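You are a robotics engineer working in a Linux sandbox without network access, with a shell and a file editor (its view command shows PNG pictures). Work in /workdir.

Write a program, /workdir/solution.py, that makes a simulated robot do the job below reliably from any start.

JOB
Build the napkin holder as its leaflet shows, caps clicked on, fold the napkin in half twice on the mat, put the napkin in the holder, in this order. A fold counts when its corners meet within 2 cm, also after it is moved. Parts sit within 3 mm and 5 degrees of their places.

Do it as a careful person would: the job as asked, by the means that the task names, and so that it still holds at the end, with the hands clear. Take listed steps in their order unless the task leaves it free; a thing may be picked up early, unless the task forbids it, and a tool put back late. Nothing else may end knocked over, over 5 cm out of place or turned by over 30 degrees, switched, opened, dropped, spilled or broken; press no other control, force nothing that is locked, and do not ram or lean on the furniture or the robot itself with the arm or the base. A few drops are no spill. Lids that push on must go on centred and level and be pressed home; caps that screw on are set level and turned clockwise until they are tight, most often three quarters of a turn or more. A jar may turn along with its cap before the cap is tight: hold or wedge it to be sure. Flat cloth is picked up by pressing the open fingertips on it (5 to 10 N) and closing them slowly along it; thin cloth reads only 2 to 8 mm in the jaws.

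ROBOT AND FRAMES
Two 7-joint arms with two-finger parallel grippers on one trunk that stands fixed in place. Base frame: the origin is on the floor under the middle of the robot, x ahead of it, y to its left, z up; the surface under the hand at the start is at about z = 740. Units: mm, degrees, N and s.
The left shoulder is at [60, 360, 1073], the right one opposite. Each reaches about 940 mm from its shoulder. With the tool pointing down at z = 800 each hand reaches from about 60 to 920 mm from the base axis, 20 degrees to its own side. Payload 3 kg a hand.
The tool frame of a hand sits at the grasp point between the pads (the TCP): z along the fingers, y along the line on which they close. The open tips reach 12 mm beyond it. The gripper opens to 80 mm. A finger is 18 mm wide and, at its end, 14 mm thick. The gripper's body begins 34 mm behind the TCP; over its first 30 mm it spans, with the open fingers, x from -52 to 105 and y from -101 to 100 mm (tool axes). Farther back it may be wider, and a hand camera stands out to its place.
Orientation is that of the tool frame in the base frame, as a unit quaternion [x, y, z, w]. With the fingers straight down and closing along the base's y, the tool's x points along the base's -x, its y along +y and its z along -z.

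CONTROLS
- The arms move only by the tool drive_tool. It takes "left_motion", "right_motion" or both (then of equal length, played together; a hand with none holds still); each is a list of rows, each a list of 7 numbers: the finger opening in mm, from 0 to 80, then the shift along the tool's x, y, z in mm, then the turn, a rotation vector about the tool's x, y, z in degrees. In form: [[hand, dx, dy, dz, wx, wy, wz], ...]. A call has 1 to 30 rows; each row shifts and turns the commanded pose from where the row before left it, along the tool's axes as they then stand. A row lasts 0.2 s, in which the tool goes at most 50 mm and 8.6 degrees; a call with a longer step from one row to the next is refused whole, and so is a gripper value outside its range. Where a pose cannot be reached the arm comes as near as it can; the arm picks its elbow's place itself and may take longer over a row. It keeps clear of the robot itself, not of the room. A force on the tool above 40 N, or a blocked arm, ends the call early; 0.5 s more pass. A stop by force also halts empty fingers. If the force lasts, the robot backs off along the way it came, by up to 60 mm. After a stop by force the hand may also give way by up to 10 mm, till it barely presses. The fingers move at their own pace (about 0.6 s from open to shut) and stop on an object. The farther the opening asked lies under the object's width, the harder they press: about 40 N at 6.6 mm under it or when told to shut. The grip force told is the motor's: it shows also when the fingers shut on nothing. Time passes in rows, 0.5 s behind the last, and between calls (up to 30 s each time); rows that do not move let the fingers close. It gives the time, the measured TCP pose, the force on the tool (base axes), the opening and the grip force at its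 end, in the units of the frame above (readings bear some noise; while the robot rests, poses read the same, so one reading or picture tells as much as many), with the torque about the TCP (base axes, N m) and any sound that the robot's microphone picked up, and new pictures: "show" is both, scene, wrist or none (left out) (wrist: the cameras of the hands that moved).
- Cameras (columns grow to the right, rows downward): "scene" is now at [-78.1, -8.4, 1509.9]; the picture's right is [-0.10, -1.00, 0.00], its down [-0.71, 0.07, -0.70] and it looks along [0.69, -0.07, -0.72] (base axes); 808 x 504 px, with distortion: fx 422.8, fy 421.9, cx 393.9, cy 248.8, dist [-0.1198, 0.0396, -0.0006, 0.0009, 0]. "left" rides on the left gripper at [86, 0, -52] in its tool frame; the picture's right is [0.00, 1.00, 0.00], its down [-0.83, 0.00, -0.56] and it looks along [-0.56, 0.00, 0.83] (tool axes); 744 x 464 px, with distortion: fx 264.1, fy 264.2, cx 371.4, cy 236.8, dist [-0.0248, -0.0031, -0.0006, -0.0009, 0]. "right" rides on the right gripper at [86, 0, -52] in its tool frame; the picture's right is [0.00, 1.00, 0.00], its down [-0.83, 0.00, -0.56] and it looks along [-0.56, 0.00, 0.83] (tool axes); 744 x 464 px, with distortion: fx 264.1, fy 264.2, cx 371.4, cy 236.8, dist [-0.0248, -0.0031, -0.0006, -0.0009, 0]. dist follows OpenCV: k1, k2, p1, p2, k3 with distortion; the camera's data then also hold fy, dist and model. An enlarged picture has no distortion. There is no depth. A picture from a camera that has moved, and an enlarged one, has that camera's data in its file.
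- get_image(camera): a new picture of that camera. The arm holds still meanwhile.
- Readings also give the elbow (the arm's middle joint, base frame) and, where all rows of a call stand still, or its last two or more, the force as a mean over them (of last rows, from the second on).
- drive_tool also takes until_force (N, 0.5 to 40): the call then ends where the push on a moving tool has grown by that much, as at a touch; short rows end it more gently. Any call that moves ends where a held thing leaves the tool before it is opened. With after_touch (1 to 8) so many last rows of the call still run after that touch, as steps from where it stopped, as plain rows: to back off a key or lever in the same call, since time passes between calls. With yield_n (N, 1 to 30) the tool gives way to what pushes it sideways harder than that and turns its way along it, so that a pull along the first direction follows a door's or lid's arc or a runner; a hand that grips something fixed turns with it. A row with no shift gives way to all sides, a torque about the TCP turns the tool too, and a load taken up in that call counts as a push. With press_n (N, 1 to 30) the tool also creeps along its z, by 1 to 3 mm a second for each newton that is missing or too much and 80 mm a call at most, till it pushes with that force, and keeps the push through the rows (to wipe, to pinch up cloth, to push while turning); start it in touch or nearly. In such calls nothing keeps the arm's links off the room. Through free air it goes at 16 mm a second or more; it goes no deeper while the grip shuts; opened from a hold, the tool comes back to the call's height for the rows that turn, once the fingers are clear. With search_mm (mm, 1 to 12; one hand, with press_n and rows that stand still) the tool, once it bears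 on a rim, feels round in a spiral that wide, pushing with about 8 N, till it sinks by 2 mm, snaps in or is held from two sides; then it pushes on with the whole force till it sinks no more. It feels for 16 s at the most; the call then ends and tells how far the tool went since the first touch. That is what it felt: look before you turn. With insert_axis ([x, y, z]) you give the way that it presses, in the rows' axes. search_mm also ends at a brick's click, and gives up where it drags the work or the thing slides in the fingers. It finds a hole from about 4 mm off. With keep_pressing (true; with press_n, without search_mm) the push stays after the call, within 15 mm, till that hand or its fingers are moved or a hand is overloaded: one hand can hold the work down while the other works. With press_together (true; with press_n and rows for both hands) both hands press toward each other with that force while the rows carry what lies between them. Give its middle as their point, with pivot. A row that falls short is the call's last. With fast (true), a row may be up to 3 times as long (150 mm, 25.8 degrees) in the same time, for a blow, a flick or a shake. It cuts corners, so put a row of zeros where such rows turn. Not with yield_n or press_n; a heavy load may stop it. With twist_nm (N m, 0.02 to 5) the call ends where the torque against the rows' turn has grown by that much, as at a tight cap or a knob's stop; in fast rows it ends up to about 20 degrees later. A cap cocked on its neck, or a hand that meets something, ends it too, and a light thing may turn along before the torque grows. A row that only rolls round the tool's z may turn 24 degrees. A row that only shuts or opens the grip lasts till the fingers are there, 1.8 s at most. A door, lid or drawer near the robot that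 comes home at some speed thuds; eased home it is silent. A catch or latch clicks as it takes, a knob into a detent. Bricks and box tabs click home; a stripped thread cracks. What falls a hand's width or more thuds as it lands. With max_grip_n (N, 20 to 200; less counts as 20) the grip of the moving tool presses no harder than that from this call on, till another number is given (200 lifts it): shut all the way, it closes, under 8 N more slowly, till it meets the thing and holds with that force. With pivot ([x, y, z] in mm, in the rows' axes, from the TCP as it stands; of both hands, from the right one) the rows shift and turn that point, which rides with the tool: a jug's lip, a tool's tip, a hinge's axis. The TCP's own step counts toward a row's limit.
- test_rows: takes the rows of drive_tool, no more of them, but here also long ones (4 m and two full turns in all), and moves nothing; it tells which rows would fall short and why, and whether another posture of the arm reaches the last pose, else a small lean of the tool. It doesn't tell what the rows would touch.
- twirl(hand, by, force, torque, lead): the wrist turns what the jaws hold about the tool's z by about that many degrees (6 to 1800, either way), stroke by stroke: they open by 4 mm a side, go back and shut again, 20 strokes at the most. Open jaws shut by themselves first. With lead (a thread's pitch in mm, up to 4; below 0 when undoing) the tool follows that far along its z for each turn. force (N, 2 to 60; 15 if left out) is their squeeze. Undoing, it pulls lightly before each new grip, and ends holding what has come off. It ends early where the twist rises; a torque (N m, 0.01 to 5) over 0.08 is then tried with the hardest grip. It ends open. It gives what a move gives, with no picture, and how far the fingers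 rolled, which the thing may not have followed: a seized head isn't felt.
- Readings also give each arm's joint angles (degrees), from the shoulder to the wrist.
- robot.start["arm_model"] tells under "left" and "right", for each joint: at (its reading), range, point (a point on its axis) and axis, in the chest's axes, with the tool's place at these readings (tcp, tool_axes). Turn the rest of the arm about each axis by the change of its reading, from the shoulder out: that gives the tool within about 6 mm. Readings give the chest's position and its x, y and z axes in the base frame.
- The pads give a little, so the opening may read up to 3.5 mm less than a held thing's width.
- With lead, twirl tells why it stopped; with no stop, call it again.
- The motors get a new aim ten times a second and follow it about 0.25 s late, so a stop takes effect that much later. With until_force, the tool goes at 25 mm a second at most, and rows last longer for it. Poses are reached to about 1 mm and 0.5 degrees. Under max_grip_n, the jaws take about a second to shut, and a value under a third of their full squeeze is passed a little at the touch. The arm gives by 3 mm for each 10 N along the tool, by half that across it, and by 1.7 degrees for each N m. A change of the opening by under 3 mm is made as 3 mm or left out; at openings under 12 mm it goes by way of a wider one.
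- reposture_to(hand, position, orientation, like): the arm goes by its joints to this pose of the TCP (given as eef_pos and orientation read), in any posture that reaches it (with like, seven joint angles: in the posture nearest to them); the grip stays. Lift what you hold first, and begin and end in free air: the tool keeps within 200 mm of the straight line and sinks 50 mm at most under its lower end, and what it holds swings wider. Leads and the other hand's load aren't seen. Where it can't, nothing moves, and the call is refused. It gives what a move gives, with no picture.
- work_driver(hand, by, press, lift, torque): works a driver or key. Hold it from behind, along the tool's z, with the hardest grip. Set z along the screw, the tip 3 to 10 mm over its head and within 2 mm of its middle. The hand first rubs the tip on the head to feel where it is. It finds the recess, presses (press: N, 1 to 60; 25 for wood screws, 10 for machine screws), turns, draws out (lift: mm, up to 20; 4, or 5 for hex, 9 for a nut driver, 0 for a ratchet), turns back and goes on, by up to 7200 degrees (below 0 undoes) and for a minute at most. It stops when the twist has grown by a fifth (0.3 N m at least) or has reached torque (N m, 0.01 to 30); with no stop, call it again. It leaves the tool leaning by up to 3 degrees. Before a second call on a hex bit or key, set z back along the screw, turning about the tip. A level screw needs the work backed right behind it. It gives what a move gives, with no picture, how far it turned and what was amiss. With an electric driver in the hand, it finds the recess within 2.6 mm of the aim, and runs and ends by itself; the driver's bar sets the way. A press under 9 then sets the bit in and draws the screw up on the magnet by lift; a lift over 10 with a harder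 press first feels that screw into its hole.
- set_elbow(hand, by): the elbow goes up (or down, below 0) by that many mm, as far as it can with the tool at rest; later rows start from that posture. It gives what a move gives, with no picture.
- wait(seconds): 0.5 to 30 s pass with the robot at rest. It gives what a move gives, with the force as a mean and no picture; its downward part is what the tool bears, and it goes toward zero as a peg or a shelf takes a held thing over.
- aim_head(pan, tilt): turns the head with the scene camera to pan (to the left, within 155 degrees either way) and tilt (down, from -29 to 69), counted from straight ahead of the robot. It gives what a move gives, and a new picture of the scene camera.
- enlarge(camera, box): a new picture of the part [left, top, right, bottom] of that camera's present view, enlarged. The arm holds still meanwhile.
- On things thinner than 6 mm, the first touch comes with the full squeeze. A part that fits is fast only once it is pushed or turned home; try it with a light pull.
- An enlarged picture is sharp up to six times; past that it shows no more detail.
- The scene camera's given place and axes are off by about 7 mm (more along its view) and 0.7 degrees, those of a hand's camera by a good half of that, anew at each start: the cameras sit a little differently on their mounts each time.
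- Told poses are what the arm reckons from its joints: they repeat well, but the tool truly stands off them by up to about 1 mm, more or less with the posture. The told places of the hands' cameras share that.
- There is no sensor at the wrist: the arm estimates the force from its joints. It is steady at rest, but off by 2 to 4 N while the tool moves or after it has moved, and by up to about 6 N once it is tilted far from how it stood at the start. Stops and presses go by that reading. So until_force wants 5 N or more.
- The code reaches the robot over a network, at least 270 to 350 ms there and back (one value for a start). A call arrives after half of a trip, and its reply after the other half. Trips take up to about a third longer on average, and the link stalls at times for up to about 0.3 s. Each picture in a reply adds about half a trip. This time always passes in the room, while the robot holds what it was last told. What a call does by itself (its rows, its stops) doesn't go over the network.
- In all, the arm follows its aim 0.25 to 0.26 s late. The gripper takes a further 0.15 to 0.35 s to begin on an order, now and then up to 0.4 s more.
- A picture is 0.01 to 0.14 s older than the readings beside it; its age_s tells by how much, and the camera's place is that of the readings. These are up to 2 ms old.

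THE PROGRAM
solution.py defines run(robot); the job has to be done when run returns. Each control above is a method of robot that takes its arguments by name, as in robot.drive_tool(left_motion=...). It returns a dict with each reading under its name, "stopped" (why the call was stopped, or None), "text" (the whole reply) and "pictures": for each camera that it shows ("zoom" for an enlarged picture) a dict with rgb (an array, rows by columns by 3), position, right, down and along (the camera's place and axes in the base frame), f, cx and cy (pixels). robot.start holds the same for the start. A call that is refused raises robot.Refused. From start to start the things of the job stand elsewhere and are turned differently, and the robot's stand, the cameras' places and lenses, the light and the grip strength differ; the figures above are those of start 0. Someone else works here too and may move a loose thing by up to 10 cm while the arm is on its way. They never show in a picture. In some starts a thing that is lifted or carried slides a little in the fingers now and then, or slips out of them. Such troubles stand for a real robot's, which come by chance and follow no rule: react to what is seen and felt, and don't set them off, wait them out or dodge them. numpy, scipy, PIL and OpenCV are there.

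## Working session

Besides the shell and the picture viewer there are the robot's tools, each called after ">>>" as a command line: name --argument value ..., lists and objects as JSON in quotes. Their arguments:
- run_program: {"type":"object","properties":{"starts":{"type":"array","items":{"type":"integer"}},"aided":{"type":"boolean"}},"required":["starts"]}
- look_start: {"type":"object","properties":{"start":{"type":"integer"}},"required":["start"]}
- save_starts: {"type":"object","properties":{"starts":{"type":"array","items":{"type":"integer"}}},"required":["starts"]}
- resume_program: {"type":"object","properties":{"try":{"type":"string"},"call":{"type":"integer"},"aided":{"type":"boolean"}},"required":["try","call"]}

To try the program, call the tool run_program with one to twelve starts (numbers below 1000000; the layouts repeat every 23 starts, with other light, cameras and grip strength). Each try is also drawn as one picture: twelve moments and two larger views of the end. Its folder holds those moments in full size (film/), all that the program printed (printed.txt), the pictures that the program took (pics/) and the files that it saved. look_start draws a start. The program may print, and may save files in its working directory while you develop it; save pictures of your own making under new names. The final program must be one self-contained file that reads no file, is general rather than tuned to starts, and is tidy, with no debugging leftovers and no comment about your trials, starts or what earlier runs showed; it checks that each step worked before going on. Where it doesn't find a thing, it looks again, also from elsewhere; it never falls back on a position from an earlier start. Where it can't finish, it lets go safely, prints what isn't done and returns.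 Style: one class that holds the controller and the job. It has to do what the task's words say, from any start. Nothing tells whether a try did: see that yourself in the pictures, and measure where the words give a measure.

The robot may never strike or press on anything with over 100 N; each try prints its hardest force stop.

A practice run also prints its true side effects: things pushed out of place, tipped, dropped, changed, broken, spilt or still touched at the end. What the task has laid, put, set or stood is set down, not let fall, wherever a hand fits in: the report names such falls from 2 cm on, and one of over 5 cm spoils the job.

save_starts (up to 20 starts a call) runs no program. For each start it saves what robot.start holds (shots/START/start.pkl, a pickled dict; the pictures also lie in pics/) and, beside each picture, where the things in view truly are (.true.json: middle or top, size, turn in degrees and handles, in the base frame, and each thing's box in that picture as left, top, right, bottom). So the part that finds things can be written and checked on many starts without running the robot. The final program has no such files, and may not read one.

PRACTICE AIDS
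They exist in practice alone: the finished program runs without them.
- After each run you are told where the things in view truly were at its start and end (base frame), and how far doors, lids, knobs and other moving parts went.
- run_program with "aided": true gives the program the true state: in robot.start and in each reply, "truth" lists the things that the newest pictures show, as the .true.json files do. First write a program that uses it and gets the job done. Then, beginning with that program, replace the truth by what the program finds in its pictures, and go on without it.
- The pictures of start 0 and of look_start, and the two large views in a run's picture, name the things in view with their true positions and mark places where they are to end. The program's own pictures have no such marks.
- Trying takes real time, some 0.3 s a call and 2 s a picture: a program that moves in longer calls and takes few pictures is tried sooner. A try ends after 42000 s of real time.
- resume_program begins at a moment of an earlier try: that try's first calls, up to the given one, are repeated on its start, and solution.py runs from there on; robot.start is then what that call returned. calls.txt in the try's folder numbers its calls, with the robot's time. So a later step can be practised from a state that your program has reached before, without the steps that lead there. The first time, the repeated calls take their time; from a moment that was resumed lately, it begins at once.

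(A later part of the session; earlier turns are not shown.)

View /workdir/v/a.png

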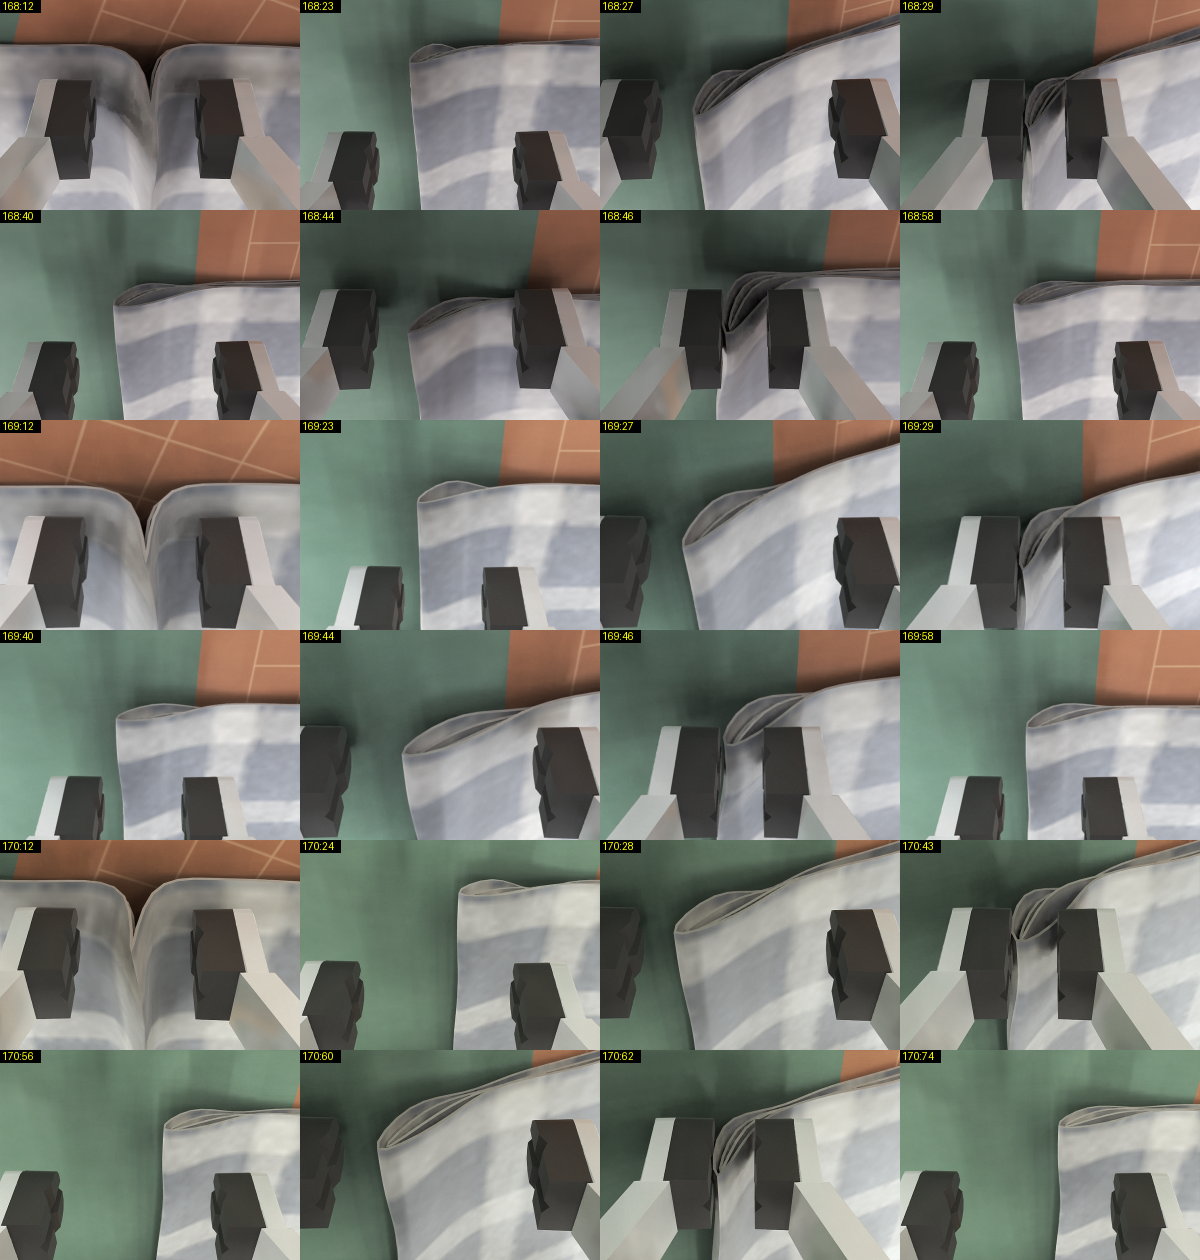

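```bash
cd /workdir && wc -l src/*.py dev/*.py && cat src/00_head.py src/34_napkin.py
```

```text
    37 src/00_head.py
   126 src/10_geo.py
    91 src/20_cam.py
   232 src/25_models.py
   186 src/27_find.py
   139 src/28_arm.py
   335 src/30_job.py
   198 src/32_build.py
   269 src/34_napkin.py
    13 src/39_run.py
    34 dev/cloth.py
    23 dev/e1.py
    19 dev/e10.py
    39 dev/e11.py
    32 dev/e12.py
    41 dev/e13.py
    29 dev/e2.py
    11 dev/e3.py
    32 dev/e4.py
    16 dev/e5.py
    18 dev/e6.py
    18 dev/e7.py
    16 dev/e8.py
    16 dev/e9.py
    68 dev/lib.py
    26 dev/m1.py
    13 dev/m2.py
    46 dev/m3.py
    15 dev/m4.py
    29 dev/nap.py
     7 dev/q.py
    45 dev/spy.py
    14 dev/x1.py
    17 dev/x10.py
    27 dev/x11.py
     9 dev/x12.py
    11 dev/x13.py
    12 dev/x14.py
    14 dev/x15.py
    16 dev/x16.py
    29 dev/x17.py
    24 dev/x18.py
    30 dev/x19.py
    16 dev/x2.py
    20 dev/x20.py
    41 dev/x21.py
    29 dev/x22.py
    17 dev/x23.py
     4 dev/x24.py
    12 dev/x25.py
    21 dev/x26.py
    33 dev/x27.py
    44 dev/x28.py
    10 dev/x29.py
    20 dev/x3.py
    17 dev/x30.py
    28 dev/x4.py
    28 dev/x5.py
    32 dev/x6.py
    35 dev/x7.py
    25 dev/x8.py
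    11 dev/x9.py
    38 dev/xl.py
    36 dev/xm.py
    16 dev/y1.py
    42 dev/y2.py
    41 dev/y3.py
  3038 total
"""Builds the napkin holder, folds the napkin twice on the mat and lays it in the holder."""
import functools
import itertools

import cv2
import numpy as np
from scipy import ndimage
from scipy.spatial.transform import Rotation

HANDS = ('left', 'right')
SIDE = {'left': 1, 'right': -1}
DOWN = np.diag([-1.0, 1.0, -1.0])
TABLE, TABLE_FRONT, MAT_HALF = 740.0, 285.0, 205.0

# The kit, in mm. Heights count from the underside of each part.
BASE_HALF, FLOOR, POST_AT, POST_HALF, POST_TOP, PEG_TOP = 123.0, 8.0, 110.1, 12.0, 48.0, 56.0
PANEL_HALF, PANEL_THICK, PANEL_HIGH, RACK_FLOOR = 103.0, 6.0, 39.0, 4.0
CAP_RADIUS, CAP_SIDE, CAP_HIGH = 10.8, 11.0, 20.0

# Colours as (log R/B, log G*G/(R*B)), once the camera's cast is taken out.
COLOURS = {'table': (-0.09, 0.31), 'wood': (0.61, 0.17), 'mat': (0.60, -0.08),
           'blue': (-0.27, 0.13), 'white': (0.05, 0.01), 'check': (-0.18, -0.09)}

# The arms: limits of reach and wrist turn, and heights of the TCP.
MOST_STRETCH, MOST_TWIST = 705.0, 146.0
TRAVEL, HOVER = 900.0, 835.0

# The napkin is pinched this far inside its sides. Its open side is pinched at the very edge, for only there do the
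# fingertips take the lower layers along; that inset depends on the number of folds.
INSET, OPEN_INSETS = 17.0, (17.0, -3.0, 2.0)
PINCH, CLAMP = (50.0, 50.0), (0.0, 2.0, 2.0)

# The hands lay the hanging napkin down along a path of (ahead, height). It starts shallow, so that the free edges
# trail instead of tucking under; in the holder they trail over the far wall. The cloth then covers SPAN ahead.
MAT_PATH = ((255, 178), (238, 161), (180, 145), (140, 124), (92, 86), (34, 32), (0, 20))
HOLDER_PATH = ((210, 190), (160, 166), (115, 128), (75, 84), (32, 44), (0, 30))
SPAN = (-15, 152)

    # ------------------------------------------------------------ the napkin

    def see_napkin(self):
        """Measures the napkin's corners from above, and the first time also the mat."""
        for attempt in range(2):
            if self.napkin is None or attempt:
                spotted = (find_napkin(masked(view, grown(self.built_boxes(), 15)), (600, 200), (340, 480)) for view in self.overviews())
                self.napkin = next((found[0] for found in spotted if found), self.napkin)
            if self.napkin is None:
                break
            middle = self.napkin.mean(0)
            for view in self.views('left', middle - (40, 0, 0), heights=(1070,)):
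                view = masked(view, grown(self.built_boxes(), 3))
                self.mat = find_mat(view) if self.mat is None else self.mat
                found = find_napkin(view, middle[:2], 330)
                if found and self.mat is not None:
                    self.napkin = found[0]
                    return found[1]
        raise Trouble("the napkin isn't found")

    def sheets(self):
        """For each way to face the napkin: a frame in its middle with y along a mid line, and its half sizes."""
        for k in range(4):
            a, b, c, d = np.roll(self.napkin, k, 0)
            along, across = (b + c - a - d) / 2, (c + d - a - b) / 2
            yield frame(self.napkin.mean(0), spin(bearing(across) - 90)), norm(along) / 2, norm(across) / 2

    def insets(self, sheet):
        """How far inside the sheet's sides each hand takes it."""
        return {hand: OPEN_INSETS[self.folds] if SIDE[hand] * sheet[:3, 1] @ self.open_side > 0.7 else INSET for hand in HANDS}

    def grip_on(self, sheet, width):
        """The frame between the hands on the sheet's y axis, and half their distance."""
        left, right = (width - inset for inset in self.insets(sheet).values())
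        return sheet @ frame((0, (left - right) / 2, 0)), (left + right) / 2

    def room_for_cloth(self, outline):
        """How far an outline on the table keeps from the holder and from the table's rim."""
        points = (outline + (np.roll(outline, -1, 0) - outline) * np.linspace(0, 1, 7)[:-1, None, None]).reshape(-1, 3)
        holder = np.abs(apply(inverse(self.holder), points)[:, :2]).max(1).min() - BASE_HALF
        return min(holder, outline[:, 0].min() - TABLE_FRONT, self.mat[1, 3] + MAT_HALF + 100 - outline[:, 1].max())

    def plan_press(self, hand, spots, motions, obstacles):
        """The cost and pose for a hand to press on one of these spots, the first being best, and follow the motions."""
        options = []
        for (rank, spot), lean, yaw in itertools.product(enumerate(spots), (0, 10, 20, 28), range(-180, 180, 30)):
            pose = tool(at(spot, TABLE + 14 + 0.4 * lean), yaw, lean, bearing(spot - shoulder(hand)))
            effort = max(strain(hand, motion @ pose) for motion in (motions[0], motions[-1]))
            options.append((rank + lean / 5 + effort / 5 + abs(twist(hand, motions[len(motions) // 2] @ pose)) / 100, pose))
        return cheapest(options, lambda pose: max(crowding(motion @ pose, 20, obstacles) + strain(hand, motion @ pose) / 50
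                                                  for motion in motions), enough=4)

    def plan_pinch(self):
        """Where to pinch the next crease, and how to slide the napkin first if the hands can't get at it.
        Returns the crease's frame, half the distance of the hands, and the hands' ways for sliding or None."""
        obstacles, options = self.obstacles(), []
        room = min(self.room_for_cloth(self.napkin), 12) - 2
        for sheet, length, width in self.sheets():
            for angle in range(-100, 101, 10):
                yaw = wrap(yaw_of(sheet) + angle)
                if width > 1.5 * length or abs(yaw) > 45:
                    continue
                for dx, dy in itertools.product(range(-300, 61, 20), range(-120, 121, 20)):
                    distance = pair_distance(frame(sheet[:3, 3] + (dx, dy, 0), spin(yaw)), width - INSET)
                    effort = 3 + abs(angle) / 15 + np.hypot(dx, dy) / 60 + (max(0, distance - 735) / 15) ** 2
                    if distance < 765:
                        options.append(((yaw / 25) ** 2 + effort * any((angle, dx, dy)),
                                        dict(sheet=sheet, length=length, width=width, angle=angle, shift=vec(dx, dy, 0))))

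        def extra_cost(option):
            sheet, length, width = option['sheet'], option['length'], option['width']
            motions = slide(sheet[:3, 3], option['shift'], option['angle'])
            grip, half = self.grip_on(sheet, width)
            cost = pair_cost(hand_pair(motions[-1] @ grip, half, 13), PINCH[self.folds], obstacles)
            if cost == np.inf or not (option['angle'] or option['shift'].any()):
                return cost
            if any(self.room_for_cloth(apply(motion, self.napkin)) < room for motion in motions):
                return np.inf
            option['ways'] = {}
            for hand in HANDS:
                if self.folds:
                    end = np.sign(sheet[1, 0]) * SIDE[hand]
                    spots = [(end * (length - inset), 0, 0) for inset in (30, 55)]
                else:
                    spots = [(25 - length, SIDE[hand] * (width - inset), 0) for inset in (25, 55, 85)]
                effort, pose = self.plan_press(hand, apply(sheet, spots), motions, obstacles)
                if pose is None:
                    return np.inf
                cost, option['ways'][hand] = cost + effort, [motion @ pose for motion in motions]
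            return cost + max(arms_cost(dict(zip(HANDS, poses))) for poses in zip(*option['ways'].values()))

        _, option = cheapest(options, extra_cost, enough=6)
        if option is None:
            corner, middle = min(self.napkin, key=lambda corner: corner[0]), self.napkin.mean(0)
            motions = slide(middle, vec(min(380 - corner[0], -20), np.clip(self.mat[1, 3] + 30 - middle[1], -80, 80), 0), 0)
            _, pose = self.plan_press('left', [corner + 40 * unit(middle - corner)], motions, obstacles)
            if pose is None or corner[0] < 340:
                raise Trouble("the hands can't get at the napkin")
            return None, None, {'left': [motion @ pose for motion in motions]}
        return *self.grip_on(option['sheet'], option['width']), option.get('ways')

    def hover_over_napkin(self, poses, opening):
        """Brings the hands over these poses. Returns whether the napkin still lies where it was measured."""
        self.grip = dict.fromkeys(HANDS, float(opening))
        if len(poses) > 1:
            apart = poses['left'][:3, 3] - poses['right'][:3, 3]
            spread = unit(apart) * max(0, 150 - norm(apart) / 2)
            self.travel({hand: within_reach(hand, raised(shifted(pose, SIDE[hand] * spread), TRAVEL)) for hand, pose in poses.items()})
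            for hand in HANDS:
                self.swing_elbow(hand, 50)
            self.move({hand: [raised(pose, HOVER + 15)] for hand, pose in poses.items()})
        else:
            self.travel({hand: raised(pose, HOVER + 15) for hand, pose in poses.items()})
        others = {hand: moved_boxes(self.pose(other), hand_boxes(opening)) for hand, other in zip(HANDS, HANDS[::-1])}
        return all(napkin_lies_at(masked(self.look(hand), grown(self.built_boxes() + others[hand], 5)), self.napkin) for hand in poses)

    def drag(self, ways):
        """Slides the napkin with the fingertips pressed on it."""
        if not self.hover_over_napkin({hand: way[0] for hand, way in ways.items()}, 20):
            return
        self.move({hand: [shifted(way[0], (0, 0, 25)), shifted(way[0], (0, 0, 3))] for hand, way in ways.items()}, step=20)
        self.hold_still(ways, 5, press_n=4)
        self.drive({hand: [raised(pose, self.pose(hand)[2, 3]) for pose in way[1:]] for hand, way in ways.items()}, step=20, press_n=4)
        motion = ways['left'][-1] @ inverse(ways['left'][0])
        self.napkin = apply(motion, self.napkin)
        self.crease, self.open_side = motion[:3, :3] @ self.crease, motion[:3, :3] @ self.open_side
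        self.rise(HANDS, 860)

    def plan_stow(self, half, aside):
        """Where to release the napkin in the holder, and to which side of the hands it is to lie.
        The napkin's middle is `aside` to the left of theirs."""
        obstacles, options = self.obstacles(), []
        obstacles = obstacles[obstacles[:, 2] > TABLE + FLOOR + 10]
        square = frame(self.holder[:3, 3], spin(wrap(yaw_of(self.holder), 90)))
        for way, lift in itertools.product((1, -1), range(0, 25, 4)):
            release = square @ frame((-way * 56, -aside, FLOOR + lift))
            options.append(((lift / 4) ** 2 + (max(0, pair_distance(release, half) - 740) / 15) ** 2, (release, way)))
        _, option = cheapest(options, lambda option: path_cost(*option, half, HOLDER_PATH, obstacles))
        if option is None:
            raise Trouble("the hands can't reach into the holder")
        return option

    def plan_lay(self, half, last):
        """Where on the mat to release the folded napkin, and to which side of the hands it is to lie."""
        obstacles, options = self.obstacles(), []
        for way, yaw in itertools.product((1, -1), range(-50, 51, 10)):
            later = (yaw / 30) ** 2 if last else ((abs(yaw) - 25) / 20) ** 2
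            for x, y in itertools.product(range(-130, 131, 10), repeat=2):
                release = frame(apply(self.mat, (x, y, 0)), spin(yaw)) @ frame((-way * sum(SPAN) / 2, 0, 0))
                overhang = np.abs(apply(inverse(self.mat), cloth_outline(release, way, half))[:, :2]).max() - MAT_HALF
                distance = pair_distance(release, half, -way * 15)
                if overhang < 25 and (distance < 762 or not last):
                    cost = (max(0, overhang + 8) / 6) ** 2 + (max(0, distance - 740) / 15) ** 2 + distance / 200
                    cost += (max(0, pair_distance(release, half, way * MAT_PATH[0][0]) - 760) / 40) ** 2
                    options.append((later + cost, (release, way)))

        def extra_cost(option):
            room = self.room_for_cloth(cloth_outline(*option, half, MAT_PATH[0][0]))
            if room < 12:
                return np.inf
            retaking = pair_cost(hand_pair(option[0], half, 20, 0, -option[1] * 18), 50, obstacles) if last else 0
            return max(path_cost(*option, half, MAT_PATH, obstacles), retaking) + (max(0, 35 - room) / 10) ** 2

        _, option = cheapest(options, extra_cost, enough=30)
        if option is None:
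            raise Trouble('there is no room on the mat')
        return option

    def move_pair(self, stations, half, **options):
        """Takes both hands through stations of (frame on the table, ahead, height)."""
        pairs = [hand_pair(grip, half, height, ahead) for grip, ahead, height in stations]
        self.move({hand: [pair[hand] for pair in pairs] for hand in HANDS}, **options)

    def fit_to_edges(self, grip, half):
        """Corrects the hands' places by a close look at the napkin's edge under each."""
        self.move_pair([(grip, 0, 46)], half, step=20)
        places = []
        for hand, inset in self.insets(grip).items():
            view = self.look(hand)
            edge = edge_under_tool(view, self.napkin.mean(0))
            if edge is None or abs(edge - inset) > 15:
                raise Trouble("the napkin's edge isn't where it was")
            places.append(apply(inverse(grip), view['tool'][:3, 3])[1] + SIDE[hand] * (edge - inset))
        return grip @ frame((0, sum(places) / 2, 0)), (places[0] - places[1]) / 2

    def gather(self, opening):
        """Moves the jaws slowly to this opening while the fingertips press on the cloth."""
        for _ in range(3):
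            ramps = {hand: np.linspace(self.grip[hand], opening, 1 + max(1, round(abs(self.grip[hand] - opening) / 4.2))) for hand in HANDS}
            count = max(map(len, ramps.values()))
            rows = {hand + '_motion': [[float(w)] + [0] * 6 for w in np.pad(ramp, (2, count + 1 - len(ramp)), 'edge')] for hand, ramp in ramps.items()}
            stopped = self.call('drive_tool', **rows, press_n=7, keep_pressing=True)['stopped']
            self.grip = {hand: float(np.clip(self.width(hand), opening, 80) if stopped else opening) for hand in HANDS}
            if not stopped:
                return
        raise Trouble("the jaws don't gather the cloth")

    def pinch_up(self, grip, half):
        """Raises a ridge along the napkin's mid line with both hands, and takes it."""
        self.move_pair([(grip, 0, 20)], half, step=20, tolerance=2.5)
        self.move_pair([(grip, 0, 16)], half, step=5, tolerance=2.5)
        self.hold_still(HANDS, 4, press_n=7, keep_pressing=True)
        self.gather(PINCH[self.folds] - 24)
        hand, inset = min(self.insets(grip).items(), key=lambda pair: pair[1])
        if self.folds and room_under_arch(self.look(hand), inset) < 8:
            self.gather(PINCH[self.folds])
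            raise Trouble("the napkin's lower layer doesn't rise")
        self.gather(CLAMP[self.folds])

    def take_crease(self):
        """Takes the last crease, which curls up from the mat, between the tilted jaws of both hands."""
        sheet, length, width = max((s for s in self.sheets() if s[0][0, 0] > 0), key=lambda s: abs(s[0][:3, 0] @ self.crease))
        way = -np.sign(sheet[:3, 0] @ self.crease)
        grip, half = self.grip_on(sheet @ frame((-way * (length - 12), 0, 0)), width)
        if not self.hover_over_napkin(hand_pair(grip, half, 0), 50):
            raise Trouble("the napkin isn't where it was")
        grip, half = self.fit_to_edges(grip, half)
        wide, shut = (hand_pair(grip, half, height, 0, -way * 18) for height in (25, 18))
        self.move({hand: [shifted(wide[hand], (0, 0, 20)), wide[hand]] for hand in HANDS}, step=12, tolerance=2)
        self.drive({hand: [shut[hand]] for hand in HANDS}, step=0.65, opening=CLAMP[self.folds])
        self.hold_still(HANDS, 3)
        return grip, half

    def lay_cloth(self, grip, half, release, way, path):
        """Lifts the held napkin till it hangs free, carries it over, lays it down along the path and lets go."""
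        stations = [(release, way * ahead, height) for ahead, height in path]
        height = 205 if path is MAT_PATH else 255
        self.move_pair([(grip, 0, 110), (grip, 0, height)], half, step=15, tolerance=6)
        start = release @ frame((stations[0][1], 0, 0))
        motions = slide(grip[:3, 3], at(start[:3, 3] - grip[:3, 3], 0), wrap(yaw_of(start) - yaw_of(grip)))
        self.move_pair([(motion @ grip, 0, height) for motion in motions[1:]] + stations[:1], half, step=18)
        self.hold_still(HANDS, 3)
        self.move_pair(stations[1:], half, step=12)
        self.set_grip(HANDS, 46)
        self.rise(HANDS, 870)
        self.open_side = release[:3, :3] @ grip[:3, :3].T @ self.open_side
        self.napkin, self.crease = cloth_outline(release, way, half), -way * release[:3, 0]

    def fold(self):
        for _ in range(6):
            self.see_napkin()
            grip, half, ways = self.plan_pinch()
            if ways:
                self.drag(ways)
            elif self.hover_over_napkin(hand_pair(grip, half, 0), PINCH[self.folds]):
                break
        else:
            raise Trouble("the napkin can't be brought within reach")
        release, way = self.plan_lay(half, last=self.folds == 1)
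        grip, half = self.fit_to_edges(grip, half)
        self.pinch_up(grip, half)
        self.lay_cloth(grip, half, release, way, MAT_PATH)
        if not self.folds:
            self.open_side = -self.crease
        self.folds += 1

    def stow(self):
        """Takes the folded napkin by its last crease and lays it into the holder."""
        self.measure_holder('right')
        self.see_napkin()
        grip, half = self.take_crease()
        release, way = self.plan_stow(half, apply(inverse(grip), self.napkin.mean(0))[1])
        self.lay_cloth(grip, half, release, way, HOLDER_PATH)
        self.stowed = True

    def fold_and_stow(self):
        self.persist(self.fold, lambda: self.folds == 2, 6)
        self.persist(self.stow, lambda: self.stowed, 3)
```

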